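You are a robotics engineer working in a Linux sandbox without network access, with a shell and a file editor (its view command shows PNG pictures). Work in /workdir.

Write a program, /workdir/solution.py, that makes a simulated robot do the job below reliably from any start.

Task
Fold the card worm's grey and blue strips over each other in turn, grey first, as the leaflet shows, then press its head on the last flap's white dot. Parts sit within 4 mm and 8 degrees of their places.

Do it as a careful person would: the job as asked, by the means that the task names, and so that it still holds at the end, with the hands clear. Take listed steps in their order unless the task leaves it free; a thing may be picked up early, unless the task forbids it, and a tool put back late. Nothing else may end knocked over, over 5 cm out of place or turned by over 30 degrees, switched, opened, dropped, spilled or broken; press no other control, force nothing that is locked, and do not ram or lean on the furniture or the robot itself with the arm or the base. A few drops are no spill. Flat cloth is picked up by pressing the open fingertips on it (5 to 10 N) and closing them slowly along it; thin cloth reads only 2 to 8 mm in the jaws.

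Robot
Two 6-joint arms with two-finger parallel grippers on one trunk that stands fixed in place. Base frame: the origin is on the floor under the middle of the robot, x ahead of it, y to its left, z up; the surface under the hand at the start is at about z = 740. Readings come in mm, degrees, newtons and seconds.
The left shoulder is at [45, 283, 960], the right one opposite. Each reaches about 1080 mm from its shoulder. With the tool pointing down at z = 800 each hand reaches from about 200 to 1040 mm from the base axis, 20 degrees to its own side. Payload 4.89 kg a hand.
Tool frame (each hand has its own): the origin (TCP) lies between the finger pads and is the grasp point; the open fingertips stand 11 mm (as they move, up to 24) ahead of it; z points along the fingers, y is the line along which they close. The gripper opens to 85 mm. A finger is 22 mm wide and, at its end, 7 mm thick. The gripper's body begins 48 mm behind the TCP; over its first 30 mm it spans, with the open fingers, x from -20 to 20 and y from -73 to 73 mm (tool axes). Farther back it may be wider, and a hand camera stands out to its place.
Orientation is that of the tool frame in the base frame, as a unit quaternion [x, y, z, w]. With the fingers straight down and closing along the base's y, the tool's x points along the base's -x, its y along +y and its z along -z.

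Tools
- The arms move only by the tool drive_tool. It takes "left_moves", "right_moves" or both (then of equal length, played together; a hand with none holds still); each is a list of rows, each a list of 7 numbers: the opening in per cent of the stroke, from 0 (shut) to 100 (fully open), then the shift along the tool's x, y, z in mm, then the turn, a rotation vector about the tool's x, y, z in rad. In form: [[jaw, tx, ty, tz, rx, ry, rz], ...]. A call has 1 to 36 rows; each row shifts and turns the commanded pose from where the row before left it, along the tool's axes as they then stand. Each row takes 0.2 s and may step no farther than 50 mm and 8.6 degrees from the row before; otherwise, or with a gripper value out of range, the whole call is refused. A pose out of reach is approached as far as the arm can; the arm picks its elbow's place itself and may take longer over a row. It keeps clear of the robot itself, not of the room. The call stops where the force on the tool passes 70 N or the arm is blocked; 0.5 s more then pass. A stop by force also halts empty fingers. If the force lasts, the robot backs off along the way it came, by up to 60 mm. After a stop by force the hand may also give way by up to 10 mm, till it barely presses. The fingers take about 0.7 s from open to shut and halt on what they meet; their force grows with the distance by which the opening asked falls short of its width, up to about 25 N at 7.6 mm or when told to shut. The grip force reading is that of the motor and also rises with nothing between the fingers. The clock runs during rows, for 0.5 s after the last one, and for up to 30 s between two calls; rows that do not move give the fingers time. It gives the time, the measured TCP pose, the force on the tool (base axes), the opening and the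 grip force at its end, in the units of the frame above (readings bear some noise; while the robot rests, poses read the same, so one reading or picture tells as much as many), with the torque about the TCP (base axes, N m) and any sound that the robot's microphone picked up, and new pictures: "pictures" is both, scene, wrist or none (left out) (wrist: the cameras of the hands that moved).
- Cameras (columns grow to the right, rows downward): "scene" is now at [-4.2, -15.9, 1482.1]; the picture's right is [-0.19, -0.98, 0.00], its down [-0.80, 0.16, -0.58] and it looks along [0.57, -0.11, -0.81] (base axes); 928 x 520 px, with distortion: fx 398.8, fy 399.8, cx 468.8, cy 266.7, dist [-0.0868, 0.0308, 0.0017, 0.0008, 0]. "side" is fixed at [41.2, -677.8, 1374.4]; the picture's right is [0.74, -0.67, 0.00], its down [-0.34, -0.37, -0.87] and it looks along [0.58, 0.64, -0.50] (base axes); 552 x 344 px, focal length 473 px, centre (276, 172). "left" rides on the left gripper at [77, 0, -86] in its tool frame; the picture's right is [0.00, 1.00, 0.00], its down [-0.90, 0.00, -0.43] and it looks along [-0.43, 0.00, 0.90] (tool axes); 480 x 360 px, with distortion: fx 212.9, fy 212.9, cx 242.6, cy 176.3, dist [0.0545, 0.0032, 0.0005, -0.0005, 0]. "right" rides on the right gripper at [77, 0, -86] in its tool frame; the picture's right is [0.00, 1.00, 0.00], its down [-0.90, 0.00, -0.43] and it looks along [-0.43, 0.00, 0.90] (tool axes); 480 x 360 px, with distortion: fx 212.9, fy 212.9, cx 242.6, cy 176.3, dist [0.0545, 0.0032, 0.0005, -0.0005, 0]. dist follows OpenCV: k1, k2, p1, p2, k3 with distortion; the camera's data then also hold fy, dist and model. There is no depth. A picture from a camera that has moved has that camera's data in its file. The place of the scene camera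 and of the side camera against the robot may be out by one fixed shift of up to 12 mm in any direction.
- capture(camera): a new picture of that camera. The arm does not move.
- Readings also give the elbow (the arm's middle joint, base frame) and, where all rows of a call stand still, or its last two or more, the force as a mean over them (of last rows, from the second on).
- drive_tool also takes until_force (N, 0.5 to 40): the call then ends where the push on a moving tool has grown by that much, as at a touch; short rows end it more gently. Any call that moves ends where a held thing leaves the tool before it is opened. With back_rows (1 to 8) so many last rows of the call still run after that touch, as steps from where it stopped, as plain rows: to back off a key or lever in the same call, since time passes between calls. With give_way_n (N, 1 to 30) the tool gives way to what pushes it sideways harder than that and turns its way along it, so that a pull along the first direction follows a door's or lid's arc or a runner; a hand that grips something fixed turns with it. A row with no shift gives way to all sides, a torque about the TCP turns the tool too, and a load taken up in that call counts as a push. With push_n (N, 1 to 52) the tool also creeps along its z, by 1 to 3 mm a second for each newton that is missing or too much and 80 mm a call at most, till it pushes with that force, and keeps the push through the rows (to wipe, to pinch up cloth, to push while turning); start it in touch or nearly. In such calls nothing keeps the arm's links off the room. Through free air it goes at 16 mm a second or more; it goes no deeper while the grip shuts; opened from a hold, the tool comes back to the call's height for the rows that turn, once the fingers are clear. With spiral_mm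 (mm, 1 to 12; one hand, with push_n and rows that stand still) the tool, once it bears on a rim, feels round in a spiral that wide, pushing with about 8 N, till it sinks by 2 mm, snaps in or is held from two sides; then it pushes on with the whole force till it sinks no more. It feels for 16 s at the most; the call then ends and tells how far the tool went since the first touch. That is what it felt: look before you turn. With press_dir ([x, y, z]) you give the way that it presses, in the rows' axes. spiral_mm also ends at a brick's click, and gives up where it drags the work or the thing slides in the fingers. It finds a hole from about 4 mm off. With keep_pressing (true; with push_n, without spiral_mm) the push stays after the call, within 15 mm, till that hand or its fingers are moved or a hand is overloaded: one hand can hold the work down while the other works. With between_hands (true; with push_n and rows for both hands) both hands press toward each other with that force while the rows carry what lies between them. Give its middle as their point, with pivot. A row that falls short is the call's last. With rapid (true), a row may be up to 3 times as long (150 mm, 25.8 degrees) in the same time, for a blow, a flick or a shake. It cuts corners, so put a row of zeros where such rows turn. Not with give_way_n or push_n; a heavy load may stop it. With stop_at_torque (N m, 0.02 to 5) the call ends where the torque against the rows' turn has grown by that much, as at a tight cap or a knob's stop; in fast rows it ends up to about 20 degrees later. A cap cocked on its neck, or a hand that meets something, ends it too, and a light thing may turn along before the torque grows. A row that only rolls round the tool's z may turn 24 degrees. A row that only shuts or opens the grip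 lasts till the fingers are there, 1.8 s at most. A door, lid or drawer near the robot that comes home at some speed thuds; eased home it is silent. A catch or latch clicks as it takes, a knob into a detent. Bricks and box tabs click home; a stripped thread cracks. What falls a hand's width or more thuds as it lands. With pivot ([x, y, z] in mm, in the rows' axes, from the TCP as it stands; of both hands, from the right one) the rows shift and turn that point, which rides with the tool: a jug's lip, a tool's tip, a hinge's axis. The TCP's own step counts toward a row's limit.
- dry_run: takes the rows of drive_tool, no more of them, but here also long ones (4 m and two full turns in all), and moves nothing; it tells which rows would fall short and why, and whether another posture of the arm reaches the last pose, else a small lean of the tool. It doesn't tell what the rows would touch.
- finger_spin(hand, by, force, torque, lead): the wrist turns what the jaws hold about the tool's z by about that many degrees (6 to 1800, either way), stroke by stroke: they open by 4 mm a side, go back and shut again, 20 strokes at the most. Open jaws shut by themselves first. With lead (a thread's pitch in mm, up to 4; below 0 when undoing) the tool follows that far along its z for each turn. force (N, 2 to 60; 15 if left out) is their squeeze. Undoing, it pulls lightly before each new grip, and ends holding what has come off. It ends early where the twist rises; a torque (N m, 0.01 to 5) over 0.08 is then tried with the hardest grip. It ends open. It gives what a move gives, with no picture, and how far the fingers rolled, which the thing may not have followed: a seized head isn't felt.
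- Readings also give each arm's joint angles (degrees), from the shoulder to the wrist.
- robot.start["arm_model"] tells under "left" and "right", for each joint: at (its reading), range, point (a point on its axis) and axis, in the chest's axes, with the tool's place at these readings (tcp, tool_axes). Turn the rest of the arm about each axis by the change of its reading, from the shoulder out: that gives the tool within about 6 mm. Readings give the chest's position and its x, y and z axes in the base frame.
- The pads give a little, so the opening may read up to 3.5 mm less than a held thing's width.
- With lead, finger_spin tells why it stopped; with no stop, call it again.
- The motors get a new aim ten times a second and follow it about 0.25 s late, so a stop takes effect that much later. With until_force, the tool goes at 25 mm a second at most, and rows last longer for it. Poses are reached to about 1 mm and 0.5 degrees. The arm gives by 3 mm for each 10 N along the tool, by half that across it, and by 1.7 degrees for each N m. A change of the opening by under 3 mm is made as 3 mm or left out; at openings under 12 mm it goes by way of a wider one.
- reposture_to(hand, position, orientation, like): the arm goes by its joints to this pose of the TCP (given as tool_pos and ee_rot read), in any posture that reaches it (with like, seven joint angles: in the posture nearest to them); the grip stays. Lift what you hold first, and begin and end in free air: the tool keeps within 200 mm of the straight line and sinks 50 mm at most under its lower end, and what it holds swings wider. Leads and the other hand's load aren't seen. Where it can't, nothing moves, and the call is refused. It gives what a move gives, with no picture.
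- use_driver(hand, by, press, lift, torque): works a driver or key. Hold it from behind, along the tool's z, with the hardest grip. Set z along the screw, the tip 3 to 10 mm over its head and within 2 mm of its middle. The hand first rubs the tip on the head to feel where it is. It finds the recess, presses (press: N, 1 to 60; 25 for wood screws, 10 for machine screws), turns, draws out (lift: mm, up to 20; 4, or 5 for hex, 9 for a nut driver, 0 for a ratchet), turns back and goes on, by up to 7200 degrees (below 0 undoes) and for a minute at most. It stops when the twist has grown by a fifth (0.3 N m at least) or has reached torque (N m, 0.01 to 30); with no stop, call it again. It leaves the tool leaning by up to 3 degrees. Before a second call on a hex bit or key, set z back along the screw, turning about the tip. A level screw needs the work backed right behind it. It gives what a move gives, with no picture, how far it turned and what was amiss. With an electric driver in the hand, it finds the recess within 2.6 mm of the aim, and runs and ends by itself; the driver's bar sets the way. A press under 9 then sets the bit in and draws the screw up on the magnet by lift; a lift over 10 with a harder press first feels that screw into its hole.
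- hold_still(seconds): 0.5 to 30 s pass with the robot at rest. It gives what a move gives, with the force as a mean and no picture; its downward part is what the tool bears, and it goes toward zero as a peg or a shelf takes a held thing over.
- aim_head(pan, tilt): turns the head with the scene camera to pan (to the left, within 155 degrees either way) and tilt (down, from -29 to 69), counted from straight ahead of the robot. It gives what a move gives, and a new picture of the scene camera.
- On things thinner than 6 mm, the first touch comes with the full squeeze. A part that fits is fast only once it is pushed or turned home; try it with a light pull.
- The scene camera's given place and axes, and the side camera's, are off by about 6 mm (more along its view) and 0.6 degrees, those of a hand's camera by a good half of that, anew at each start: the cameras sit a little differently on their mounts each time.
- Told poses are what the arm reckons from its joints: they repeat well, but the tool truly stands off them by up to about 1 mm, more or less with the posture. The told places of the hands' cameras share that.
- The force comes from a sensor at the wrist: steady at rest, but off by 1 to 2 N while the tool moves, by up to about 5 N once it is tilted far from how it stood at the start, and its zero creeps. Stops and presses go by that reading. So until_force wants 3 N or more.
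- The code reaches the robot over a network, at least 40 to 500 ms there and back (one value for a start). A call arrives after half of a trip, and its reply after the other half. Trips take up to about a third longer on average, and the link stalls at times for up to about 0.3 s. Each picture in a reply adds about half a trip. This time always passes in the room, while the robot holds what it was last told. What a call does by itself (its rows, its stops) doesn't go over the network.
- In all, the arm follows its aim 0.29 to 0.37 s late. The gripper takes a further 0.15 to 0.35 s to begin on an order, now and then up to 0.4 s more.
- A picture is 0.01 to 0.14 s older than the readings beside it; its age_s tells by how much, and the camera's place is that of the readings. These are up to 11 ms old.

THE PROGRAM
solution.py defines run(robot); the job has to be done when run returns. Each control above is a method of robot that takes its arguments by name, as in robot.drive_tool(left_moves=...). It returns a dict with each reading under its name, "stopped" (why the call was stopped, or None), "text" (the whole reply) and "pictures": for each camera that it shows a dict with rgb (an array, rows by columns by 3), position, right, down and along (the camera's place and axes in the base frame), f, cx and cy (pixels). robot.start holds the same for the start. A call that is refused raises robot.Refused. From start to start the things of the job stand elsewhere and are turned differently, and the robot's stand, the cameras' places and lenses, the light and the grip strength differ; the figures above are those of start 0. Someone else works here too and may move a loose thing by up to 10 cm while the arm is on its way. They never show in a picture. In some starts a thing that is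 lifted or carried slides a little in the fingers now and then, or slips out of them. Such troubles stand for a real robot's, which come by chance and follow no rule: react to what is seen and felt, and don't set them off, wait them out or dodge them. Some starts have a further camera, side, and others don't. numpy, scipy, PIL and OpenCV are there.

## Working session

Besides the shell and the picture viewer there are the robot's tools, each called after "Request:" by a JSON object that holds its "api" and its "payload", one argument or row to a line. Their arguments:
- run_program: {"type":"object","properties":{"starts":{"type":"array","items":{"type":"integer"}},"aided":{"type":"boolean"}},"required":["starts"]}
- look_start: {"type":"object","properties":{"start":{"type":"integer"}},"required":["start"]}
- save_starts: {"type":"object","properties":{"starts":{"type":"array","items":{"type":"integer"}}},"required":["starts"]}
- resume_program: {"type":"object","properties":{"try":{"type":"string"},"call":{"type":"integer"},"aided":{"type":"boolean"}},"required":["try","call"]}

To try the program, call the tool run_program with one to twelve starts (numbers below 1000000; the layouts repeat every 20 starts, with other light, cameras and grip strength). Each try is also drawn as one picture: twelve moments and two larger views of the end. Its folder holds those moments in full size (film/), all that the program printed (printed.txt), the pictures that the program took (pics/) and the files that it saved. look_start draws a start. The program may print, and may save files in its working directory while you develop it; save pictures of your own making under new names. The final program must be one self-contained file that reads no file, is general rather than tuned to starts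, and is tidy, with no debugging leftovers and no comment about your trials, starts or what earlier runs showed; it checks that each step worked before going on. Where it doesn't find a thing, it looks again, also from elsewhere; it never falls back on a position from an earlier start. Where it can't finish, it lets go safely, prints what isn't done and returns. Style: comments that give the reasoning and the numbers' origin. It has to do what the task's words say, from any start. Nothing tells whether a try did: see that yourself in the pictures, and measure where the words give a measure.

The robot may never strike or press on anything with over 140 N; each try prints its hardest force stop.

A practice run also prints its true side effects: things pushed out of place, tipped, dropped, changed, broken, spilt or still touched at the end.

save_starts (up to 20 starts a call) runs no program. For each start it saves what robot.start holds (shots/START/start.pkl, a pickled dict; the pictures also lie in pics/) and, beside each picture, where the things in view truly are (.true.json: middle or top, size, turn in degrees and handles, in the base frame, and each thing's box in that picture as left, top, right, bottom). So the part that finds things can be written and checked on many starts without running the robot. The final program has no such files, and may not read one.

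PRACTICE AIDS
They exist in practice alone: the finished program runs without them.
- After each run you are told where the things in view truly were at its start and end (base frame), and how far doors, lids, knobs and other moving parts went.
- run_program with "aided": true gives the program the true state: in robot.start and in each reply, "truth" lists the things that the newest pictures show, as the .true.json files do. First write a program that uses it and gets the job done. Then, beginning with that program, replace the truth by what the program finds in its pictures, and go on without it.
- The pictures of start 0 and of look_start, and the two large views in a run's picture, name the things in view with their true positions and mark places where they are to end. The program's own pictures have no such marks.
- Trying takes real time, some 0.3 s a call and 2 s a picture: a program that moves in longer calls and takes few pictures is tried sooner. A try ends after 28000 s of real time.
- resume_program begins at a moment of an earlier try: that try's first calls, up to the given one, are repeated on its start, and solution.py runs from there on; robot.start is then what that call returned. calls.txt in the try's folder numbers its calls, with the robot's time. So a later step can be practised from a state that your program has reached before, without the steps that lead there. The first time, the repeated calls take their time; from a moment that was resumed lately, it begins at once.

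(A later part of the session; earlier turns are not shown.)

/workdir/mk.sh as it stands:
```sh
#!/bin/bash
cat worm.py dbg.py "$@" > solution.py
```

```bash
cd /workdir && sed -n 420,780p worm.py
```

```text
                                                    np.linspace(-16, 16, 7)))
    angles = np.arange(-20, 195, 2)
    shares = []
    for angle in np.radians(angles):
        points = flap(np.c_[HINGE + reach * math.cos(angle), across, hinge_height(fold) + reach * math.sin(angle)])
        seen = np.concatenate([view.colour_at(points) for view in views])
        shares.append(np.sum(seen == colour) / max(np.sum(seen != UNSEEN), len(points)))
    best = max(shares)  # fingers and the other strip may hide a third of it
    return np.median(angles[np.array(shares) > best - 0.02]) if best > 0.55 else None


def find_dome(view, board, height):
    """The head's rough foot point, from a yellow patch of about its 1400 square mm; or None."""
    best, foot = -np.inf, None
    for blob in view.blobs(YELLOW):
        moments = cv2.moments(cv2.convexHull(blob.astype(np.int32)))
        if moments["m00"] < 12:
            continue
        middle = view.cast(np.array([moments["m10"], moments["m01"]]) / moments["m00"], height + HEAD_MIDDLE)
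        area = moments["m00"] / view.scale(middle) ** 2
        merit = area / 100 + min(board.margin(middle), 0)  # a patch on the board beats one beside it
        if board.may_hold(middle) and 600 < area < 2600 and merit > best:
            best, foot = merit, middle - HEAD_MIDDLE * UP
    return foot


def find_head(view, board, height):
    """The place of a head that stands upright at this height, from its two red tips; or None."""
    dome = find_dome(view, board, height)
    if dome is None:
        return None
    tips = [view.cast(blob.mean(axis=0), height + HEAD_TIPS[0, 2]) for blob in view.blobs(RED)]
    tips = [tip for tip in tips if apart(tip, dome) < 25][:2]
    if len(tips) < 2 or abs(apart(*tips) - apart(*HEAD_TIPS)) > 3:
        return None

    def doubt(head):
        # The tips lean toward the back, and the eyes are not yellow: both tell the face's side.
        eyes = head([eye + (0, across, 0) for eye in HEAD_EYES for across in (-3.5, 0, 3.5)])
        return apart(head.origin, dome) + 4 * np.mean(view.colour_at(eyes) == YELLOW)

    headings = [heading_of(tips[0] - tips[1]) + side for side in (90, -90)]
    head = min((Place(Place(np.mean(tips, axis=0), heading)(-HEAD_TIPS.mean(axis=0)), heading)
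                for heading in headings), key=doubt)
    return head if apart(head.origin, dome) < 6 else None


def locate_head(views, board, height):
    """The head's place from two opposite views, at the height where they agree; or None.

    It may stand on anything from the table beside the board to the finished stack.
    """
    best, head = 4.0, None  # the views may differ by their cameras' errors, 2 mm each
    for level in range(-12, 46, 2):
        one, other = (find_head(view, board, height + level) for view in views)
        if one and other and one.near(other, 6, 10):
            doubt = apart(one.origin, other.origin) - (1.5 if level in (0, STACK_TOP) else 0)
            if doubt < best:
                best, head = doubt, Place((one.origin + other.origin) / 2,
                                          one.heading + wrap(other.heading - one.heading) / 2)
    return head


# -------------------------------------------------------------------------------- arms

def upright(heading):
    """Tool axes with the fingers straight down and the camera toward a heading."""
    return np.column_stack([toward(heading), toward(heading - 90), -UP])


def wrist_heading(heading):
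    """The same heading, counted so that the way between two of them avoids the wrist's stops."""
    middle = sum(WRIST_RANGE) / 2
    return middle + wrap(heading - middle)


def shut_tip(point, axes):
    """The tool's pose that puts the tip of the shut fingers at a point."""
    return point - SHUT_TIP * axes[:, 2], axes


def lower_tip(point, axes):
    """The tool's pose that puts the lower of the open fingertips (11 ahead of the TCP) at a point."""
    return point + STROKE / 2 * np.sign(axes[2, 1]) * axes[:, 1] - 11 * axes[:, 2], axes


class Arm:
    """One arm. Rows count from the commanded pose, so that is tracked in aim as (position, axes)."""

    def __init__(self, robot, readings, name):
        self.robot, self.readings, self.name = robot, readings, name
        self.jaw = 100.0
        self.aim = self.pose()

    def pose(self):
        return (np.array(self.readings[self.name + "_tool_pos"], float),
                Rotation.from_quat(self.readings[self.name + "_ee_rot"]).as_matrix())

    def place(self):
        position, axes = self.pose()
        return Place(position, wrist_heading(heading_of(axes[:, 0])))

    def width(self):
        return self.readings[self.name + "_grip_width"]

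    def is_upright(self):
        return self.aim[1][2, 2] < -0.95

    def tip_height(self):
        """The lowest edge of the shut fingertips, which are 7 mm thick each."""
        position, axes = self.pose()
        return position[2] + SHUT_TIP * axes[2, 2] - 7 * abs(axes[2, 1])

    def slanted(self, heading, slope=44.0):
        """Tool axes for reaching in from a heading, one finger above the other.

        The camera then stands out level, on the side that the wrist can turn to. At about
        45 degrees both hands fit round the stack and their bodies stay off the board.
        """
        along = -(toward(heading) * math.cos(math.radians(slope)) + UP * math.sin(math.radians(slope)))
        camera = toward(heading + (90 if self.name == "left" else -90))
        return np.column_stack([camera, np.cross(along, camera), along])

    def route(self, *stops, step=40.0):
        """Poses, one for each row of 0.2 s, straight through the stops (poses, or bare positions)."""
        path, (position, axes) = [], self.aim
        for stop in stops:
            goal, goal_axes = stop if isinstance(stop, tuple) else (stop, axes)
            turn = Rotation.from_matrix(axes.T @ goal_axes).as_rotvec()
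            degrees = math.degrees(np.linalg.norm(turn))
            count = math.ceil(max(np.linalg.norm(goal - position) / step, degrees / 8, 1))  # a row allows 8.6
            path += [(position + (goal - position) * part, axes @ Rotation.from_rotvec(turn * part).as_matrix())
                     for part in np.arange(1, count + 1) / count]
            position, axes = goal, goal_axes
        return path

    def swing(self, goal, heading, step=40.0):
        """A route to an upright pose. A long turn goes in halves, lest it take the short way round."""
        start, first = self.aim[0], wrist_heading(heading_of(self.aim[1][:, 0]))
        parts = (0.5, 1) if abs(heading - first) > 120 else (1,)
        return self.route(*[(start + (goal - start) * part, upright(first + (heading - first) * part))
                            for part in parts], step=step)

    def rows(self, path):
        rows = []
        for position, axes in path:
            shift = self.aim[1].T @ (position - self.aim[0])
            turn = Rotation.from_matrix(self.aim[1].T @ axes).as_rotvec()
            rows.append([float(value) for value in (self.jaw, *shift, *turn)])
            self.aim = (position, axes)
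        return rows

    def follow(self, path, **options):
        return drive({self: path}, **options)

    def go(self, *stops, step=40.0):
        self.follow(self.route(*stops, step=step))

    def creep(self, goal, force, step):
        """Move until the goal or a touch; tells whether it touched. Hard things want steps under 1 mm."""
        return self.follow(self.route(goal, step=step), until_force=force)

    def press(self, force, path, keep=False):
        """Push straight down along a path. The robot shifts the aim meanwhile, so ease() must follow."""
        self.follow(path, push_n=force, press_dir=[float(x) for x in -UP @ self.aim[1]], keep_pressing=keep)

    def ease(self, shift):
        """Move out of contact and take the pose reached there as the aim."""
        path = self.route(self.aim[0] + shift, step=8)
        self.follow(path + path[-1:], exact=False)
        self.aim = self.pose()

    def grip(self, jaw):
        self.jaw = jaw
        self.follow([self.aim])

    def let_go(self):
        """Open by 6 mm a side only, so that the fingers push nothing beside them."""
        self.grip(min(100 * (self.width() + 12) / STROKE, 100))


def drive(paths, exact=True, **options):
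    """Play the arms' paths together. Tells whether an awaited touch came; any other stop is Trouble."""
    arms = list(paths)
    robot, readings = arms[0].robot, arms[0].readings
    count = max(len(path) for path in paths.values())
    padded = {arm: path + path[-1:] * (count - len(path)) for arm, path in paths.items()}
    for start in range(0, count, 36):  # the most rows that a call takes
        moves = {arm.name + "_moves": arm.rows(padded[arm][start:start + 36]) for arm in arms}
        readings.update(robot.drive_tool(**moves, **options))
        if readings["stopped"]:
            for arm in arms:
                arm.aim = arm.pose()
            if "until_force" in options:
                return True
            raise Trouble(readings["stopped"])
    if exact and "push_n" not in options:
        for arm in arms:
            if np.linalg.norm(arm.pose()[0] - arm.aim[0]) > 8:  # more than the arm gives under 25 N
                raise Trouble("the %s hand fell short of its aim" % arm.name)
    return False


# ----------------------------------------------------------------------------- the job

class Job:
    """The steps of the job. Those that take a round number look first, act if there is
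    something left to do, and return True once they have seen that nothing is."""

    def __init__(self, robot):
        self.robot, self.readings = robot, dict(robot.start)
        self.left, self.right = Arm(robot, self.readings, "left"), Arm(robot, self.readings, "right")
        self.eyes = Eyes(robot)
        self.height = BOARD_TOP
        self.board = self.worm = self.dome = None
        self.done = 0  # folds made and checked
        self.glued = False

    def insist(self, step, rounds):
        """Repeat a step until it has seen its work done. After trouble the hands back off first."""
        for number in range(rounds):
            try:
                if step(number):
                    return
                reason = "the check kept failing"
            except (Trouble, self.robot.Refused) as trouble:
                reason = str(trouble)
                self.withdraw()
        raise GiveUp(reason)

    def withdraw(self):
        """Set down what is held and lift the hands clear: the folding one before the pinning one."""
        self.readings.update(self.robot.hold_still(seconds=1))  # emptied jaws shut in this time
        clear = self.height + 135
        for arm in self.hands() if self.worm else (self.left, self.right):
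            position, axes = arm.aim = arm.pose()
            try:
                if arm.is_upright() and arm.jaw == 0 and arm.width() > 3:
                    arm.creep(np.array([*position[:2], self.height + 10]), 3, 0.8)
                    arm.let_go()
                if position[2] < clear:
                    if not arm.is_upright():
                        arm.ease(-35 * axes[:, 2])  # out from under the strip, or it would lift it
                    arm.ease(UP * max(clear - arm.aim[0][2], 0))
            except Trouble:
                continue

    def park(self):
        paths = {}
        for arm in (self.left, self.right):
            arm.jaw = 100
            goal = np.array(PARK[arm.name])
            paths[arm] = arm.swing(goal, 180) if arm.is_upright() else arm.route((goal, upright(180)))
        drive(paths)

    # Finding things

    def hover(self, point, heading, rise):
        """Bring the right hand's camera nearly straight over a point, clear of the fingers' outline."""
        arm = self.right
        arm.jaw = 100
        goal = point - 45 * toward(heading) + rise * UP
        if apart(goal, arm.aim[0]) > 150:  # a long way is made high above the parts
            arm.follow(arm.swing(np.array([*goal[:2], max(goal[2], self.height + 130)]), heading))
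        arm.follow(arm.swing(goal, heading))

    def look_from_both_sides(self, point, *cameras):
        """Views with the hand turned by half a turn between them, so that its camera's errors cancel."""
        views = []
        for heading in (270, 90):
            self.hover(point, heading, 110)  # the fingertips pass 13 mm over a head on the stack
            views += self.eyes.look(*cameras)
        return views

    def survey(self):
        """Find the board, the worm and its head anew: from several aims of the robot's head,
        and failing that with the hand's camera over each quarter of the board."""
        self.park()
        self.worm = self.dome = None
        for aim in ((0, 60), (-20, 50), (20, 50), (0, 60)):
            self.eyes.aim_head(*aim)
            view, = self.eyes.look("scene")
            self.board = find_board(view, self.height) or self.board
            if self.board and self.search(view):
                return
        if not self.board:
            raise Trouble("the board is not in sight")
        for along, across in ((-40, -110), (-40, 110), (60, 110), (60, -110)):
            self.hover(self.board.place(along, across, 0), 180, 200)
            if self.search(*self.eyes.look("right")):
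                return
        raise Trouble("the worm or its head is not in sight")

    def search(self, view):
        self.worm = find_leaf(view, self.board, self.height) or self.worm
        self.track_head([view])
        return self.worm and self.dome is not None

    def track_head(self, views):
        for view in views:
            dome = find_dome(view, self.board, self.height)
            if dome is not None:
                self.dome = dome
                return

    def measure_worm(self):
        """Fix the worm's place to about 1 mm. Returns the hand's two views."""
        views = self.look_from_both_sides(self.worm.origin, "right", "scene")
        worm = self.eyes.find_worm(views, self.board, self.height, hand_views=2)
        if worm is None:
            raise Trouble("the worm is not where it was seen")
        self.worm = worm
        return views[::2]

    def measure_head(self, views=None):
        head = locate_head(views or self.look_from_both_sides(self.dome, "right"), self.board, self.height)
        if head is None:
            raise Trouble("the head does not stand where it was seen")
        return head

    def free_spots(self):
        """Points of the board with room for the head and the fingers round it."""
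        spots = self.board.grid(self.height, 10).reshape(-1, 3)
        return spots[(self.board.margin(spots) > 30) & (self.board.to_leaflet(spots) > 60)
                     & (gap(spots, self.worm(footprint(self.done))) > 55)]

    def calibrate(self, _):
        """Feel the board at its emptiest spot; a finger under a strip has only 8 mm to spare."""
        self.survey()
        spots = self.free_spots()
        room = np.minimum(gap(spots, np.vstack([self.worm(footprint(0)), self.dome])), 2 * self.board.margin(spots))
        spot, arm = spots[room.argmax()], self.right
        arm.jaw = 0
        arm.go(spot + 130 * UP, spot + (SHUT_TIP + 52) * UP, step=25)
        touched = (arm.creep(spot + (SHUT_TIP + 12) * UP, 4, 3)
                   or arm.creep(spot + (SHUT_TIP - 12) * UP, 4, 0.6))
        felt = arm.tip_height()
        arm.ease(90 * UP)
        if not touched or abs(felt - BOARD_TOP) > 8:
            raise Trouble("the finger did not meet the bare board")
        self.height = self.worm.origin[2] = self.dome[2] = felt
        self.measure_worm()
        return True

    # Making room

    def work_place(self):
        """As far from the robot as the leaflet allows, and as near to its middle as the board does."""
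        far_edge = self.board.place(self.board.half_size[0], 0, 0)
        return Place((far_edge[0] - WORK_GAP, np.clip(0, far_edge[1] - 110, far_edge[1] + 110), self.height),
                     WORK_HEADING)

    def worm_way(self):
        """The worm's places on the way to its work place, the strips 15 mm off platform and leaflet."""
        start, goal = self.worm, self.work_place()
        if start.near(goal, 15, 6):
            return []
        turn, shape = wrap(goal.heading - start.heading), footprint(self.done)
        count = math.ceil(max(abs(turn) / 4, apart(start.origin, goal.origin) / 10))
        way = []
        for part in np.arange(1, count + 1) / count:
```

```bash
cd /workdir && sed -n 780,1112p worm.py
```

```text
        for part in np.arange(1, count + 1) / count:
            place = Place(start.origin + (goal.origin - start.origin) * part, start.heading + turn * part)
            points = place(shape)
            shift = min(max(PLATFORM_FRONT + 15 - points[:, 0].min(), 0), self.board.to_leaflet(points).min() - 15)
            way.append(Place(place.origin + (shift, 0, 0), place.heading))
        return way

    def clear_of_way(self, spots):
        """Room to spare between a head at these spots and the moving worm (its radius and 20 mm)."""
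        shape = footprint(self.done)
        return gap(spots, [place(shape) for place in [self.worm] + self.worm_way()]) - 40

    def clear_of_folds(self, spots):
        """The same toward the strips still to be laid, and the low hands within 170 mm of the stack."""
        work = (self.worm_way() or [self.worm])[-1]
        strips = np.vstack([work(footprint(done)) for done in range(self.done, FOLDS + 1)])
        return np.minimum(gap(spots, strips) - 45, gap(spots, work.origin) - 170)

    def arrange(self, _):
        """Make the next move toward: the worm at its work place, the head out of the way."""
        self.survey()
        if self.worm_way():
            if self.clear_of_way(self.dome) > 0:
                self.move_worm()
                return False
        elif self.clear_of_folds(self.dome) > 0:
            self.measure_worm()
            return True
        # The worm's way counts most, as the head can be moved again; then a short carry.
        spots = self.free_spots()
        merit = (3 * np.minimum(self.clear_of_way(spots), 20) + np.minimum(self.clear_of_folds(spots), 20)
                 - 0.02 * gap(spots, self.dome) - 0.05 * np.abs(spots[:, 0] - self.work_place().origin[0]))
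        self.take_head(self.measure_head(), 0)
        self.put_head_down(spots[merit.argmax()])
        return False

    def move_worm(self):
        """Carry the worm by its leaf, 4 mm above the board."""
        arm = self.right
        turn = wrap(WORK_HEADING - self.worm.heading)
        heading = min((WORK_HEADING - turn, WORK_HEADING + 180 - turn),
                      key=lambda each: max(WRIST_RANGE[0] - each, each - WRIST_RANGE[1], -15))
        self.hover(self.worm(LEAF_GRIP), heading, 70)
        views = self.eyes.look("right", "scene")
        worm = self.eyes.find_worm(views, self.board, self.height)
        if not (worm and worm.near(self.worm, 20, 10)):
            raise Trouble("the worm is not where it was seen")
        heading += wrap(worm.heading - self.worm.heading)
        self.worm = worm
        self.track_head(views[::-1])
        if self.clear_of_way(self.dome) < -10:
            raise Trouble("the head stands in the worm's way")
        arm.go((worm(LEAF_GRIP) + 45 * UP, upright(heading)))
        if arm.creep(worm(LEAF_GRIP), 4, 2.5):
            raise Trouble("the fingers met something beside the leaf")
        arm.grip(0)
        if not 64 < arm.width() < 80:  # the leaf is 73 wide at the pads' front edge
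            raise Trouble("the leaf is not in the jaws")
        arm.go(*[(place(LEAF_GRIP) + 4 * UP, upright(heading + place.heading - worm.heading))
                 for place in [worm] + self.worm_way()], step=12)
        arm.creep(arm.aim[0] - 4 * UP, 3, 0.6)
        arm.let_go()
        arm.ease(90 * UP)

    def head_in_jaws(self, view):
        """Where the head shows in the right hand's level frame, if it is upright between the pads."""
        hand = self.right.place()
        head = 33 < self.right.width() < 44 and find_head(view, self.board, hand.origin[2] - HEAD_GRIP)
        return head.seen_from(hand) if head else None

    def take_head(self, head, turn):
        """Grip the head so that the wrist can then turn it by so much. Returns how it shows in the jaws."""
        arm, shape = self.right, self.worm(footprint(self.done))

        def merit(heading):
            # First room for the fingers (22 wide, to 40 off the axis) beside the worm, and for the
            # camera and the knuckles before the leaflet, which leans away; then an easy wrist.
            hand = Place(head.origin, heading)
            fingers = hand([(x, y, 0) for x in (-11, 0, 11) for y in (-40, -27, 27, 40)])
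            body = hand([(100, 0, 0), (0, 60, 0), (0, -60, 0)])
            return (min(gap(fingers, shape).min(), 15) + min(self.board.to_leaflet(body).min() + 25, 0)
                    - 0.01 * abs(heading + turn / 2 - sum(WRIST_RANGE) / 2))

        low, high = WRIST_RANGE
        heading = max((each for each in range(low, high + 1, 5) if low <= each + turn <= high), key=merit)
        arm.jaw = 63  # 6 mm to spare on either side
        arm.follow(arm.swing(head(0, 0, 78), heading))
        if arm.creep(head(0, 0, HEAD_GRIP), 4, 2.5):
            raise Trouble("the fingers met something beside the head")
        arm.grip(0)
        held = self.head_in_jaws(*self.eyes.look("right"))
        if not (held and held.near(head.seen_from(arm.place()), 5, 15)):
            raise Trouble("the head is not in the middle of the jaws")
        return held

    def put_head_down(self, spot):
        """Carry the head to a spot of the board, only as high as its way asks, and set it down by touch."""
        arm, goal = self.right, spot + HEAD_GRIP * UP
        over_worm = gap(np.linspace(arm.aim[0], goal, 40), self.worm(footprint(self.done))).min() < 42
        height = max(goal[2] + (40 + 5 * self.done if over_worm else 12), arm.aim[0][2])
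        arm.go(np.array([*arm.aim[0][:2], height]), np.array([*goal[:2], height]), goal + 12 * UP, step=20)
        arm.creep(goal, 3, 0.6)
        arm.let_go()
        arm.ease(70 * UP)

    # Folding. Points are given in the flap's frame: x along the strip that is to be folded,
    # from the stack's middle, and y toward the folding hand.

    def flap(self):
        return self.worm.turned(90 * self.done)

    def hands(self):
        """The folding hand, which comes from the side of the other strip, and the pinning hand."""
        return (self.left, self.right) if self.flap().axes[1, 1] > 0 else (self.right, self.left)

    def stand_by(self):
        """Both hands wait above their sides of the strip, with the worm in their cameras."""
        flap, paths = self.flap(), {}
        for arm, side in zip(self.hands(), (1, -1)):
            arm.jaw = 0
            paths[arm] = arm.route(shut_tip(flap(0, 60 * side, 110), arm.slanted(flap.heading + 90 * side, 60)))
        drive(paths)

    def inspect(self):
        """Find the worm anew and return the angle of the strip in turn, or None."""
        self.stand_by()
        views = self.eyes.look(*CAMERAS)
        worm = self.eyes.find_worm(views, self.board, self.height)
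        if worm is None:
            return None
        self.worm = worm
        self.track_head(views)
        return strip_angle(views, worm, self.done)

    def fold(self, number):
        if not self.worm or self.dome is None:
            self.insist(self.arrange, 10)
        angle = self.inspect() if number else 0  # the first round follows a look, with the strip flat
        if angle is not None and angle >= FOLDED:
            return True
        if angle is None or not self.worm.near(self.work_place(), 25, 9) or self.clear_of_folds(self.dome) < -15:
            self.insist(self.arrange, 10)
            return False
        # The card takes a crease from 15 N on; press with nearly twice that, and more if it sprang back.
        self.turn_flap(angle, 28 + 5 * min(number, 3))
        return (self.inspect() or 0) >= FOLDED

    def pin(self, arm, over, point):
        """Come down by way of over on a point of the worm, and keep 14 N on it, since it lies loose."""
        axes = arm.slanted(self.flap().heading - 90)
        arm.go(shut_tip(over, axes), shut_tip(point + 14 * UP, axes), step=15)
        if not arm.creep(arm.aim[0] - 20 * UP, 4, 1.25) or abs(arm.tip_height() - point[2]) > 6:
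            raise Trouble("the worm is not under the pinning finger")
        arm.press(14, [arm.aim] * 8, keep=True)

    def turn_flap(self, angle, force):
        """Lay the strip over the stack, from the angle at which it stands, and press its crease."""
        flap, top = self.flap(), hinge_height(self.done)
        folder, pinner = self.hands()
        axes = folder.slanted(flap.heading + 90)
        self.stand_by()

        def behind_strip(degrees, across=12):
            # The fingertip stays on the flap next to the crease; farther out it would bend the next one.
            radius = np.interp(degrees, (0, 90, 150), (40, 34, 24))
            return shut_tip(flap(HINGE + radius * math.cos(math.radians(degrees)), across,
                                 top + radius * math.sin(math.radians(degrees))), axes)

        def pin_leaf():
            # Beside the stack, and far enough inside the rim not to tip the leaf; its tail has more room.
            across = (32, 34, 32, 40)[self.done % 4]
            self.pin(pinner, flap(-5, -across, top + 12), flap(0, -across, LEAF_THICK))

        # A rising strip would open the folds under it, so the stack is pinned until it stands upright.
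        low = angle < 75
        if low:
            self.pin(pinner, flap(-10, -20, top + 45), flap(-10, -10, top))
        else:
            pin_leaf()
        pinned = self.eyes.find_worm(self.eyes.look(folder.name), self.board, self.height, learn=False)
        if not (pinned and pinned.near(self.worm, 5, 7)):
            raise Trouble("the worm has moved")
        if angle < 22:
            self.raise_strip(folder)

        start = max(angle - 32, 10)  # the fingertip's corner takes up 32 degrees of the arc
        if start > 10:
            beside, _ = behind_strip(start, 45)
            folder.go((beside + 40 * UP, axes), beside, behind_strip(start), step=15)
        else:
            # In under the raised strip; where the leaf's tail lies below, farther out and above that.
            along, up = (80, 19) if self.done % 4 == 2 else (70, top - 17)
            folder.go(*[shut_tip(flap(point), axes) for point in
                        ((along, 42, up + 40), (along, 42, up), (along, 12, up))], step=15)
        if low:
            folder.go(*[behind_strip(degrees) for degrees in np.arange(98, start - 1, -8)[::-1]], step=8)
            pinner.ease(8 * UP)
            pin_leaf()
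            start = 98
        folder.go(*[behind_strip(degrees) for degrees in np.arange(146, start, -8)[::-1]], step=8)
        self.press_crease(folder, force)
        folder.go(shut_tip(flap(30, 45, top + 35), axes))
        pinner.ease(15 * UP - 8 * flap.axes[1])

    def raise_strip(self, folder):
        """Bend the flat strip up with the lower finger of the open hand.

        Only one finger fits under it. Held near 70 degrees for some seconds, the card comes back
        to about 30, which lets the shut fingers in.
        """
        flap, top = self.flap(), hinge_height(self.done)
        axes = folder.slanted(flap.heading + 90)
        # The fingertip passes just above the board, or above the leaf's tail for the short last strip.
        along, up, entry = 68, (8, 8, 9.3, 10, 10, 10, 19)[self.done], axes
        if self.done == 2:
            # Here the long grey strip hangs low over the tail: go in past the tail, flatter, and
            # turned by 20 degrees to keep the wrist off the leaflet.
            along, entry = 88, folder.slanted(flap.heading + 110, 33)

        folder.go(shut_tip(flap(along, 45, up + 90), entry))
        folder.grip(100)
        folder.go(lower_tip(flap(along, 30, up + 30), entry), lower_tip(flap(along, 30, up), entry), step=25)
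        folder.go(lower_tip(flap(along, 10, up), entry), step=10)
        folder.go(lower_tip(flap(along, 10, up + 20), entry), lower_tip(flap(60, 10, top + 18), axes),
                  lower_tip(flap(50, 10, top + 26), axes), step=6)
        self.robot.hold_still(seconds=5)
        folder.go(*[lower_tip(flap(point), axes) for point in
                    ((75, 10, top + 5), (75, 38, top + 5), (55, 38, top + 45))], step=15)
        folder.grip(0)

    def press_crease(self, folder, force):
        """Press with the fingertips' 22 mm edge laid across the crease.

        Only force within 3 mm of the crease sets it. So the edge starts tilted onto the crease
        and rocks level, which also lays the flap flat.
        """
        flap, top = self.flap(), hinge_height(self.done)
        axes = folder.slanted(flap.heading + 90)
        edge_to_tip = 5 * UP - 4.9 * flap.axes[1]  # 7 mm of finger, at the hand's slope

        def rocked(edge, degrees):
            tilt = Rotation.from_rotvec(math.radians(degrees) * flap.axes[1]).as_matrix()
            return shut_tip(edge + tilt @ edge_to_tip, tilt @ axes)

        folder.go(rocked(flap(HINGE + 0.5, 14, top + 8), 3), step=8)
        if not folder.creep(folder.aim[0] - 14 * UP, 4, 1.25):
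            raise Trouble("the crease is not under the finger")
        edge = folder.aim[0] - rocked(0, 3)[0]
        tilts = np.r_[[3] * 7, np.arange(3, -1.1, -0.5), -1]  # seven rows for the force to build up
        folder.press(force, [rocked(edge, degrees) for degrees in tilts])
        folder.ease(25 * UP)

    # The head

    def dot(self):
        """The head's place: on the stack's middle, facing the way the blue strip first lay (leaflet)."""
        return Place(self.worm(0, 0, STACK_TOP), self.worm.heading + 90)

    def set_head(self, _):
        arm = self.right
        self.survey()
        views = self.measure_worm()
        # A head on the board is at least 67 off the stack's middle; one on top shows about 30 off.
        head = self.measure_head(views if apart(self.dome, self.worm.origin) < 50 else None)
        on_stack = abs(head.origin[2] - self.dot().origin[2]) < 5
        # The task allows 4 mm and 8 degrees; the rest is left for the error of this look.
        if self.glued and on_stack and head.near(self.dot(), 2.8, 5.5):
            return True

        self.glued = False
        held = self.take_head(head, wrap(self.dot().heading - head.heading))
        # The jaws centre the head between them; along the pads the look from above is the truer one.
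        seat = arm.place().local(head.origin) * (1, 0, 1)
        heading = wrist_heading(self.dot().heading - held.heading)
        goal = Place(self.dot().origin, heading)(-seat)
        if on_stack:
            arm.press(18, [arm.aim] * 15)  # a hard press and a quick lift part the glue, if it had taken
        arm.ease(UP * (goal[2] + 28 - arm.aim[0][2]))  # the last flap's free edge springs up by 20
        arm.follow(arm.swing(goal + 28 * UP, heading, step=20))

        views = self.eyes.look("right", "scene")
        worm = self.eyes.find_worm(views, self.board, self.height, learn=False)
        carried = self.head_in_jaws(views[0])
        if not (worm and worm.near(self.worm, 3, 5) and carried and carried.near(held, 10, 30)):
            self.worm = worm or self.worm
            spots = self.free_spots()
            self.put_head_down(spots[gap(spots, arm.aim[0]).argmin()])
            raise Trouble("the worm has moved, or the head hangs askew")
        arm.go(goal + 12 * UP, step=8)
        arm.creep(goal + 0.5 * UP, 3, 0.7)
        # A head that slid in the jaws is only set down here, to be measured and gripped anew.
        if carried.near(held, 2, 3.5):
            self.glued = any(self.glue(force) for force in (4.5, 4, 5, 4.5, 4, 6, 3.5, 8))
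        arm.let_go()
        arm.ease(70 * UP)
        return False

    def glue(self, force):
        """Press the held head on the dot for 3 s and tell whether it sticks.

        The glue takes from about 3 N on. A bond made under much more than 5 N tears again as the
        card springs back, and the arm meters so small a force only roughly, hence the test:
        with the load off, the head is nudged aside, and a glued worm comes along.
        """
        arm, nudge = self.right, 8 * self.worm.axes[0]
        arm.press(force, [arm.aim] * 15)
        self.robot.hold_still(seconds=1)
        pressed = arm.pose()[0]
        arm.ease(4 * UP)
        lifted = arm.aim[0]
        arm.go(lifted + nudge, step=3)
        worm = self.eyes.find_worm(self.eyes.look("right"), self.board, self.height, learn=False)
        arm.go(lifted, np.array([*lifted[:2], pressed[2] + 0.7]), step=2)
        return bool(worm) and apart(worm.origin, self.worm.origin + nudge) < 4


def run(robot):
    job = Job(robot)
    try:
        job.insist(job.calibrate, 4)
        job.insist(job.arrange, 12)
        while job.done < FOLDS:
            job.insist(job.fold, 7)
            job.done += 1
        job.insist(job.set_head, 10)
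        print("Done: seven folds, and the head is glued on the dot.")
    except GiveUp as reason:
        print("Not done: %d of the %d folds, and gluing the head on its dot (%s)."
              % (FOLDS - job.done, FOLDS, reason))
    try:
        job.park()
    except (Trouble, robot.Refused) as trouble:
        print("The hands are off the work but not parked:", trouble)
```

```bash
cd /workdir && ./mk.sh && python3 -c "import ast;ast.parse(open('solution.py').read())"
```

```text
(no output)
```

Request:
{"api": "run_program", "payload": {
  "starts": [14,11,7,18],
  "aided": true
}}

```text
start 14: the program ran to its end; ended at 674 s after 347 calls; force stops 0; side effects: none; picture: runs/035_start14/film.png
truly, at the start (base frame, mm): card worm middle [434.0, -79.0, 762.0], turned -92.0 degrees; worm head middle [263.0, 57.0, 772.0], turned 147.0 degrees; blue tape gun middle [563.0, 327.0, 769.0], turned 5.0 degrees; card worm last grey flap middle [440.0, 125.0, 766.0], turned to -0.0 degrees (shut -180.0, open 0.0); concertina leaflet middle [639.0, -41.0, 882.0], turned -92.0 degrees; card worm third grey flap middle [438.0, 70.0, 769.0], turned to -0.0 degrees (shut 180.0, open 0.0); card worm second grey flap middle [437.0, 25.0, 771.0], turned to -0.6 degrees (shut -180.0, open 0.0); card worm first grey flap middle [436.0, -20.0, 773.0], turned to -2.1 degrees (shut 180.0, open 0.0); concertina project board middle [480.0, -36.0, 744.0], turned -92.0 degrees; brown carton right wall middle [540.0, 535.0, 745.0], turned to 2.0 degrees (shut 90.0, open 0.0); brown carton right top flap middle [630.0, 535.0, 745.0], turned to -0.0 degrees (shut 90.0, open 0.0); card worm first blue flap middle [389.0, -63.0, 774.0], turned to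 -0.5 degrees (shut 180.0, open 0.0); brown carton right bottom flap middle [450.0, 535.0, 745.0], turned to -0.0 degrees (shut 90.0, open 0.0)
truly, at the end (base frame, mm): card worm middle [383.0, -10.0, 762.0], turned -45.0 degrees; worm head middle [372.0, 0.0, 810.0], turned -45.0 degrees; brown carton right bottom flap middle [450.0, 535.0, 745.0], turned to -0.0 degrees (shut 90.0, open 0.0); brown carton back bottom flap middle [446.0, 570.0, 752.0], turned to 0.0 degrees (shut 90.0, open 0.0); blue tape gun middle [563.0, 327.0, 769.0], turned 5.0 degrees; brown carton right wall middle [540.0, 535.0, 745.0], turned to 2.0 degrees (shut 90.0, open 0.0); brown carton back wall middle [540.0, 570.0, 752.0], turned to 178.0 degrees (shut 90.0, open 0.0); brown carton right top flap middle [630.0, 535.0, 745.0], turned to -0.0 degrees (shut 90.0, open 0.0); brown carton back top flap middle [634.0, 570.0, 752.0], turned to 0.0 degrees (shut 90.0, open 0.0); brown carton front bottom flap middle [446.0, 740.0, 742.0], turned to 0.0 degrees (shut 90.0, open 0.0); card worm third blue flap middle [381.0, 9.0, 785.0], turned to 180.6 degrees (shut 180.0, open 0.0); card worm last grey flap middle [366.0, 7.0, 786.0], turned to -181.4 degrees (shut -180.0, open 0.0)
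truly, parts that move: card worm last grey flap turns from -180 (shut) to 0 (open) degrees: -0 at the start, -181.6 to 0.1 on the way, -181.4 at the end; card worm third grey flap turns from 180 (shut) to 0 (open) degrees: -0 at the start, -1.8 to 181.4 on the way, 180.8 at the end; card worm second grey flap turns from -180 (shut) to 0 (open) degrees: -0.6 at the start, -181.1 to 1.8 on the way, -180.7 at the end; card worm first grey flap turns from 180 (shut) to 0 (open) degrees: -2.1 at the start, -2.1 to 184 on the way, 180.7 at the end; brown carton right wall turns from 90 (shut) to 0 (open) degrees: 2 at the start, 2 to 2 on the way, 2 at the end; brown carton right top flap turns from 90 (shut) to 0 (open) degrees: -0 at the start, -0 to -0 on the way, -0 at the end; card worm first blue flap turns from 180 (shut) to 0 (open) degrees: -0.5 at the start, -0.6 to 181 on the way, 180.7 at the end; brown carton right bottom flap turns from 90 (shut) to 0 (open) degrees: -0 at the start, -0 to -0 on the way, -0 at the end
27 51s head (263.2 56.4 749.0 56.2) err 0.2 -0.6 -0.8
32 63s jaws (2.5 0.8 -26.0 -158.6) 40.1
305 599s head (372.6 -193.7 749.0 56.3) err 0.6 -0.7 -0.7
310 609s jaws (-0.6 0.8 -26.0 -73.2) 40.8
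315 618s jaws (-0.3 0.8 -26.0 -73.5) 40.8
324 636s glue 4.5 False
331 648s glue 4 True
345 669s head (372.1 -0.2 787.0 -135.4) err 0.1 -0.2 -0.4
Done: seven folds, and the head is glued on the dot.
END 181 181 181 181 181 181 181 head [0.1 0.7] z [787.0, 834.0] yaw 0.0 tilt 1

start 11: the program ran to its end; ended at 800 s after 341 calls; force stops 0; side effects: none; picture: runs/035_start11/film.png
truly, at the start (base frame, mm): card worm middle [525.0, 40.0, 762.0], turned -69.0 degrees; worm head middle [452.0, -76.0, 772.0], turned 80.0 degrees; blue tape gun middle [614.0, 377.0, 769.0], turned 5.0 degrees; brown carton right top flap middle [680.0, 585.0, 745.0], turned to -0.0 degrees (shut 90.0, open 0.0); brown carton right wall middle [590.0, 585.0, 745.0], turned to 2.0 degrees (shut 90.0, open 0.0); brown carton back top flap middle [684.0, 620.0, 752.0], turned to 0.0 degrees (shut 90.0, open 0.0); concertina leaflet middle [703.0, 32.0, 882.0], turned -92.0 degrees; card worm last grey flap middle [454.0, 231.0, 766.0], turned to -0.0 degrees (shut -180.0, open 0.0); brown carton back wall middle [590.0, 620.0, 752.0], turned to 178.0 degrees (shut 90.0, open 0.0); card worm third grey flap middle [473.0, 180.0, 769.0], turned to -0.0 degrees (shut 180.0, open 0.0); brown carton right bottom flap middle [500.0, 585.0, 745.0], turned to -0.0 degrees (shut 90.0, open 0.0); card worm second grey flap middle [489.0, 138.0, 771.0], turned to -0.7 degrees (shut -180.0, open 0.0); brown carton back bottom flap middle [496.0, 620.0, 752.0], turned to 0.0 degrees (shut 90.0, open 0.0); card worm first grey flap middle [504.0, 96.0, 773.0], turned to -2.2 degrees (shut 180.0, open 0.0); concertina project board middle [545.0, 38.0, 744.0], turned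 -92.0 degrees; card worm first blue flap middle [478.0, 38.0, 773.0], turned to -0.6 degrees (shut 180.0, open 0.0)
truly, at the end (base frame, mm): card worm middle [450.0, -11.0, 762.0], turned -44.0 degrees; worm head middle [439.0, 0.0, 810.0], turned -44.0 degrees; brown carton right bottom flap middle [500.0, 585.0, 745.0], turned to -0.0 degrees (shut 90.0, open 0.0); blue tape gun middle [614.0, 377.0, 769.0], turned 5.0 degrees; brown carton back bottom flap middle [496.0, 620.0, 752.0], turned to 0.0 degrees (shut 90.0, open 0.0); brown carton right wall middle [590.0, 585.0, 745.0], turned to 2.0 degrees (shut 90.0, open 0.0); brown carton back wall middle [590.0, 620.0, 752.0], turned to 178.0 degrees (shut 90.0, open 0.0); brown carton right top flap middle [680.0, 585.0, 745.0], turned to -0.0 degrees (shut 90.0, open 0.0)
truly, parts that move: brown carton right top flap turns from 90 (shut) to 0 (open) degrees: -0 at the start, -0 to -0 on the way, -0 at the end; brown carton right wall turns from 90 (shut) to 0 (open) degrees: 2 at the start, 2 to 2 on the way, 2 at the end; brown carton back top flap turns from 90 (shut) to 0 (open) degrees: 0 at the start, 0 to 0 on the way, 0 at the end; card worm last grey flap turns from -180 (shut) to 0 (open) degrees: -0 at the start, -181.5 to 0.1 on the way, -181.4 at the end; brown carton back wall turns from 90 (shut) to 0 (open) degrees: 178 at the start, 178 to 178 on the way, 178 at the end; card worm third grey flap turns from 180 (shut) to 0 (open) degrees: -0 at the start, -0.7 to 181.4 on the way, 180.8 at the end; brown carton right bottom flap turns from 90 (shut) to 0 (open) degrees: -0 at the start, -0 to -0 on the way, -0 at the end; card worm second grey flap turns from -180 (shut) to 0 (open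) degrees: -0.7 at the start, -181 to 1.8 on the way, -180.7 at the end
27 65s head (452.4 -76.3 749.5 -10.2) err 0.4 -0.3 -0.2
32 79s jaws (0.8 -0.9 -26.0 135.2) 40.5
306 721s head (548.2 211.0 749.5 -10.1) err 0.2 -0.0 -0.1
311 737s jaws (0.6 0.2 -26.0 75.1) 40.0
316 747s jaws (1.9 0.2 -26.0 74.8) 40.0
325 768s glue 4.5 True
339 794s head (439.6 0.4 787.5 -134.5) err 0.6 0.4 -0.5
Done: seven folds, and the head is glued on the dot.
END 181 181 181 181 181 181 181 head [ 0.9 -0.3] z [787.0, 834.0] yaw 0.0 tilt 1

start 7: the program ran to its end; ended at 681 s after 340 calls; force stops 0; side effects: none; picture: runs/035_start7/film.png
truly, at the start (base frame, mm): card worm middle [506.0, -111.0, 762.0], turned -85.0 degrees; worm head middle [410.0, 91.0, 772.0], turned -152.0 degrees; blue tape gun middle [614.0, 277.0, 769.0], turned 5.0 degrees; card worm last grey flap middle [488.0, 92.0, 766.0], turned to -0.0 degrees (shut -180.0, open 0.0); card worm third grey flap middle [492.0, 38.0, 769.0], turned to -0.0 degrees (shut 180.0, open 0.0); concertina leaflet middle [721.0, -87.0, 882.0], turned -94.0 degrees; card worm second grey flap middle [497.0, -7.0, 771.0], turned to -0.7 degrees (shut -180.0, open 0.0); card worm first grey flap middle [501.0, -51.0, 773.0], turned to -2.2 degrees (shut 180.0, open 0.0); concertina project board middle [562.0, -75.0, 744.0], turned -94.0 degrees; card worm first blue flap middle [460.0, -100.0, 773.0], turned to -0.6 degrees (shut 180.0, open 0.0); card worm second blue flap middle [415.0, -104.0, 773.0], turned to -0.0 degrees (shut -180.0, open 0.0); brown carton right wall middle [590.0, 485.0, 745.0], turned to 2.0 degrees (shut 90.0, open 0.0); brown carton right top flap middle [680.0, 485.0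, 745.0], turned to -0.0 degrees (shut 90.0, open 0.0); card worm third blue flap middle [358.0, -110.0, 772.0], turned to -0.0 degrees (shut 180.0, open 0.0); brown carton right bottom flap middle [500.0, 485.0, 745.0], turned to -0.0 degrees (shut 90.0, open 0.0)
truly, at the end (base frame, mm): card worm middle [470.0, -11.0, 762.0], turned -44.0 degrees; worm head middle [459.0, 1.0, 810.0], turned -43.0 degrees; brown carton right bottom flap middle [500.0, 485.0, 745.0], turned to -0.0 degrees (shut 90.0, open 0.0); brown carton back bottom flap middle [496.0, 520.0, 752.0], turned to 0.0 degrees (shut 90.0, open 0.0); brown carton right wall middle [590.0, 485.0, 745.0], turned to 2.0 degrees (shut 90.0, open 0.0); brown carton back wall middle [590.0, 520.0, 752.0], turned to 178.0 degrees (shut 90.0, open 0.0); blue tape gun middle [614.0, 277.0, 769.0], turned 5.0 degrees; brown carton right top flap middle [680.0, 485.0, 745.0], turned to -0.0 degrees (shut 90.0, open 0.0); brown carton front bottom flap middle [496.0, 690.0, 742.0], turned to 0.0 degrees (shut 90.0, open 0.0); brown carton back top flap middle [684.0, 520.0, 752.0], turned to 0.0 degrees (shut 90.0, open 0.0); brown carton left bottom flap middle [500.0, 725.0, 749.0], turned to 0.0 degrees (shut 90.0, open 0.0)
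truly, parts that move: card worm last grey flap turns from -180 (shut) to 0 (open) degrees: -0 at the start, -181.5 to 0.3 on the way, -181.4 at the end; card worm third grey flap turns from 180 (shut) to 0 (open) degrees: -0 at the start, -1.9 to 181.4 on the way, 180.8 at the end; card worm second grey flap turns from -180 (shut) to 0 (open) degrees: -0.7 at the start, -181.1 to 2.8 on the way, -180.7 at the end; card worm first grey flap turns from 180 (shut) to 0 (open) degrees: -2.2 at the start, -2.3 to 184 on the way, 180.7 at the end; card worm first blue flap turns from 180 (shut) to 0 (open) degrees: -0.6 at the start, -0.6 to 181 on the way, 180.7 at the end; card worm second blue flap turns from -180 (shut) to 0 (open) degrees: -0 at the start, -181.8 to 0.7 on the way, -181.3 at the end; brown carton right wall turns from 90 (shut) to 0 (open) degrees: 2 at the start, 2 to 2 on the way, 2 at the end; brown carton right top flap turns from 90 (shut) to 0 (open) degrees: -0 at the start, -0 to -0 on the way, -0 at the end
27 52s head (410.6 91.2 748.7 118.7) err 0.6 0.2 0.7
32 65s jaws (0.6 -0.2 -26.0 -97.2) 40.9
305 618s head (453.1 -210.0 748.7 117.9) err 0.1 0.0 -0.1
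310 628s jaws (-0.3 -0.4 -26.0 -42.9) 40.9
315 636s jaws (-0.2 -0.3 -26.0 -42.4) 40.9
324 654s glue 4.5 True
338 676s head (459.3 0.5 786.7 -133.9) err 0.3 -0.5 -0.9
Done: seven folds, and the head is glued on the dot.
END 181 181 181 181 181 181 181 head [ 1.5 -1. ] z [787.0, 834.0] yaw 1.0 tilt 1

start 18: the program ran to its end; ended at 764 s after 341 calls; force stops 0; side effects: none; picture: runs/035_start18/film.png
truly, at the start (base frame, mm): card worm middle [404.0, -134.0, 762.0], turned -105.0 degrees; worm head middle [264.0, 77.0, 772.0], turned -113.0 degrees; concertina leaflet middle [634.0, -64.0, 882.0], turned -91.0 degrees; card worm last grey flap middle [456.0, 64.0, 766.0], turned to -0.0 degrees (shut -180.0, open 0.0); card worm third grey flap middle [442.0, 11.0, 769.0], turned to -0.0 degrees (shut 180.0, open 0.0); blue tape gun middle [564.0, 277.0, 769.0], turned 5.0 degrees; card worm second grey flap middle [431.0, -32.0, 771.0], turned to -0.7 degrees (shut -180.0, open 0.0); concertina project board middle [475.0, -61.0, 744.0], turned -91.0 degrees; card worm first grey flap middle [419.0, -76.0, 773.0], turned to -2.2 degrees (shut 180.0, open 0.0); card worm first blue flap middle [364.0, -108.0, 773.0], turned to -0.6 degrees (shut 180.0, open 0.0); card worm second blue flap middle [321.0, -97.0, 773.0], turned to -0.0 degrees (shut -180.0, open 0.0); card worm third blue flap middle [265.0, -82.0, 772.0], turned to -0.0 degrees (shut 180.0, open 0.0)
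truly, at the end (base frame, mm): card worm middle [381.0, -9.0, 762.0], turned -45.0 degrees; worm head middle [370.0, 2.0, 810.0], turned -44.0 degrees; brown carton right bottom flap middle [450.0, 485.0, 745.0], turned to -0.0 degrees (shut 90.0, open 0.0); brown carton back bottom flap middle [446.0, 520.0, 752.0], turned to 0.0 degrees (shut 90.0, open 0.0); brown carton right wall middle [540.0, 485.0, 745.0], turned to 2.0 degrees (shut 90.0, open 0.0); brown carton back wall middle [540.0, 520.0, 752.0], turned to 178.0 degrees (shut 90.0, open 0.0); blue tape gun middle [564.0, 277.0, 769.0], turned 5.0 degrees; brown carton back top flap middle [634.0, 520.0, 752.0], turned to 0.0 degrees (shut 90.0, open 0.0); brown carton front bottom flap middle [446.0, 690.0, 742.0], turned to 0.0 degrees (shut 90.0, open 0.0); brown carton left bottom flap middle [450.0, 725.0, 749.0], turned to 0.0 degrees (shut 90.0, open 0.0); concertina project board middle [476.0, -61.0, 744.0], turned -91.0 degrees; brown carton left wall middle [540.0, 725.0, 749.0], turned to 2.0 degrees (shut 90.0, open 0.0); card worm third blue flap middle [380.0, 10.0, 785.0], turned to 180.7 degrees (shut 180.0, open 0.0); card worm last grey flap middle [364.0, 8.0, 786.0], turned to -181.4 degrees (shut -180.0, open 0.0); concertina leaflet middle [634.0, -64.0, 882.0], turned -91.0 degrees
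truly, parts that move: card worm last grey flap turns from -180 (shut) to 0 (open) degrees: -0 at the start, -181.4 to 0.1 on the way, -181.4 at the end; card worm third grey flap turns from 180 (shut) to 0 (open) degrees: -0 at the start, -2.1 to 181.3 on the way, 180.8 at the end; card worm second grey flap turns from -180 (shut) to 0 (open) degrees: -0.7 at the start, -181 to 1.9 on the way, -180.7 at the end; card worm first grey flap turns from 180 (shut) to 0 (open) degrees: -2.2 at the start, -2.2 to 184 on the way, 180.7 at the end; card worm first blue flap turns from 180 (shut) to 0 (open) degrees: -0.6 at the start, -0.6 to 181 on the way, 180.7 at the end; card worm second blue flap turns from -180 (shut) to 0 (open) degrees: -0 at the start, -181.8 to 0.7 on the way, -181.3 at the end; card worm third blue flap turns from 180 (shut) to 0 (open) degrees: -0 at the start, -0.2 to 180.9 on the way, 180.7 at the end; brown carton right bottom flap turns from 90 (shut) to 0 (open) degrees: -0 at the start, -0 to -0 on the way, -0 at the end
27 59s head (263.4 77.2 749.0 157.3) err -0.6 0.2 0.3
32 73s jaws (4.0 -0.2 -26.0 -55.1) 40.0
306 691s head (336.3 -239.7 749.0 156.6) err -0.7 0.3 -0.4
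311 704s jaws (-3.9 0.1 -26.0 -23.6) 41.3
316 712s jaws (-3.2 0.3 -26.0 -21.1) 41.3
325 733s glue 4.5 True
339 757s head (369.3 2.0 787.0 -134.6) err -0.7 -0.0 -0.6
Done: seven folds, and the head is glued on the dot.
END 181 181 181 181 181 181 181 head [ 0.9 -0. ] z [787.0, 834.0] yaw 1.0 tilt 1
```

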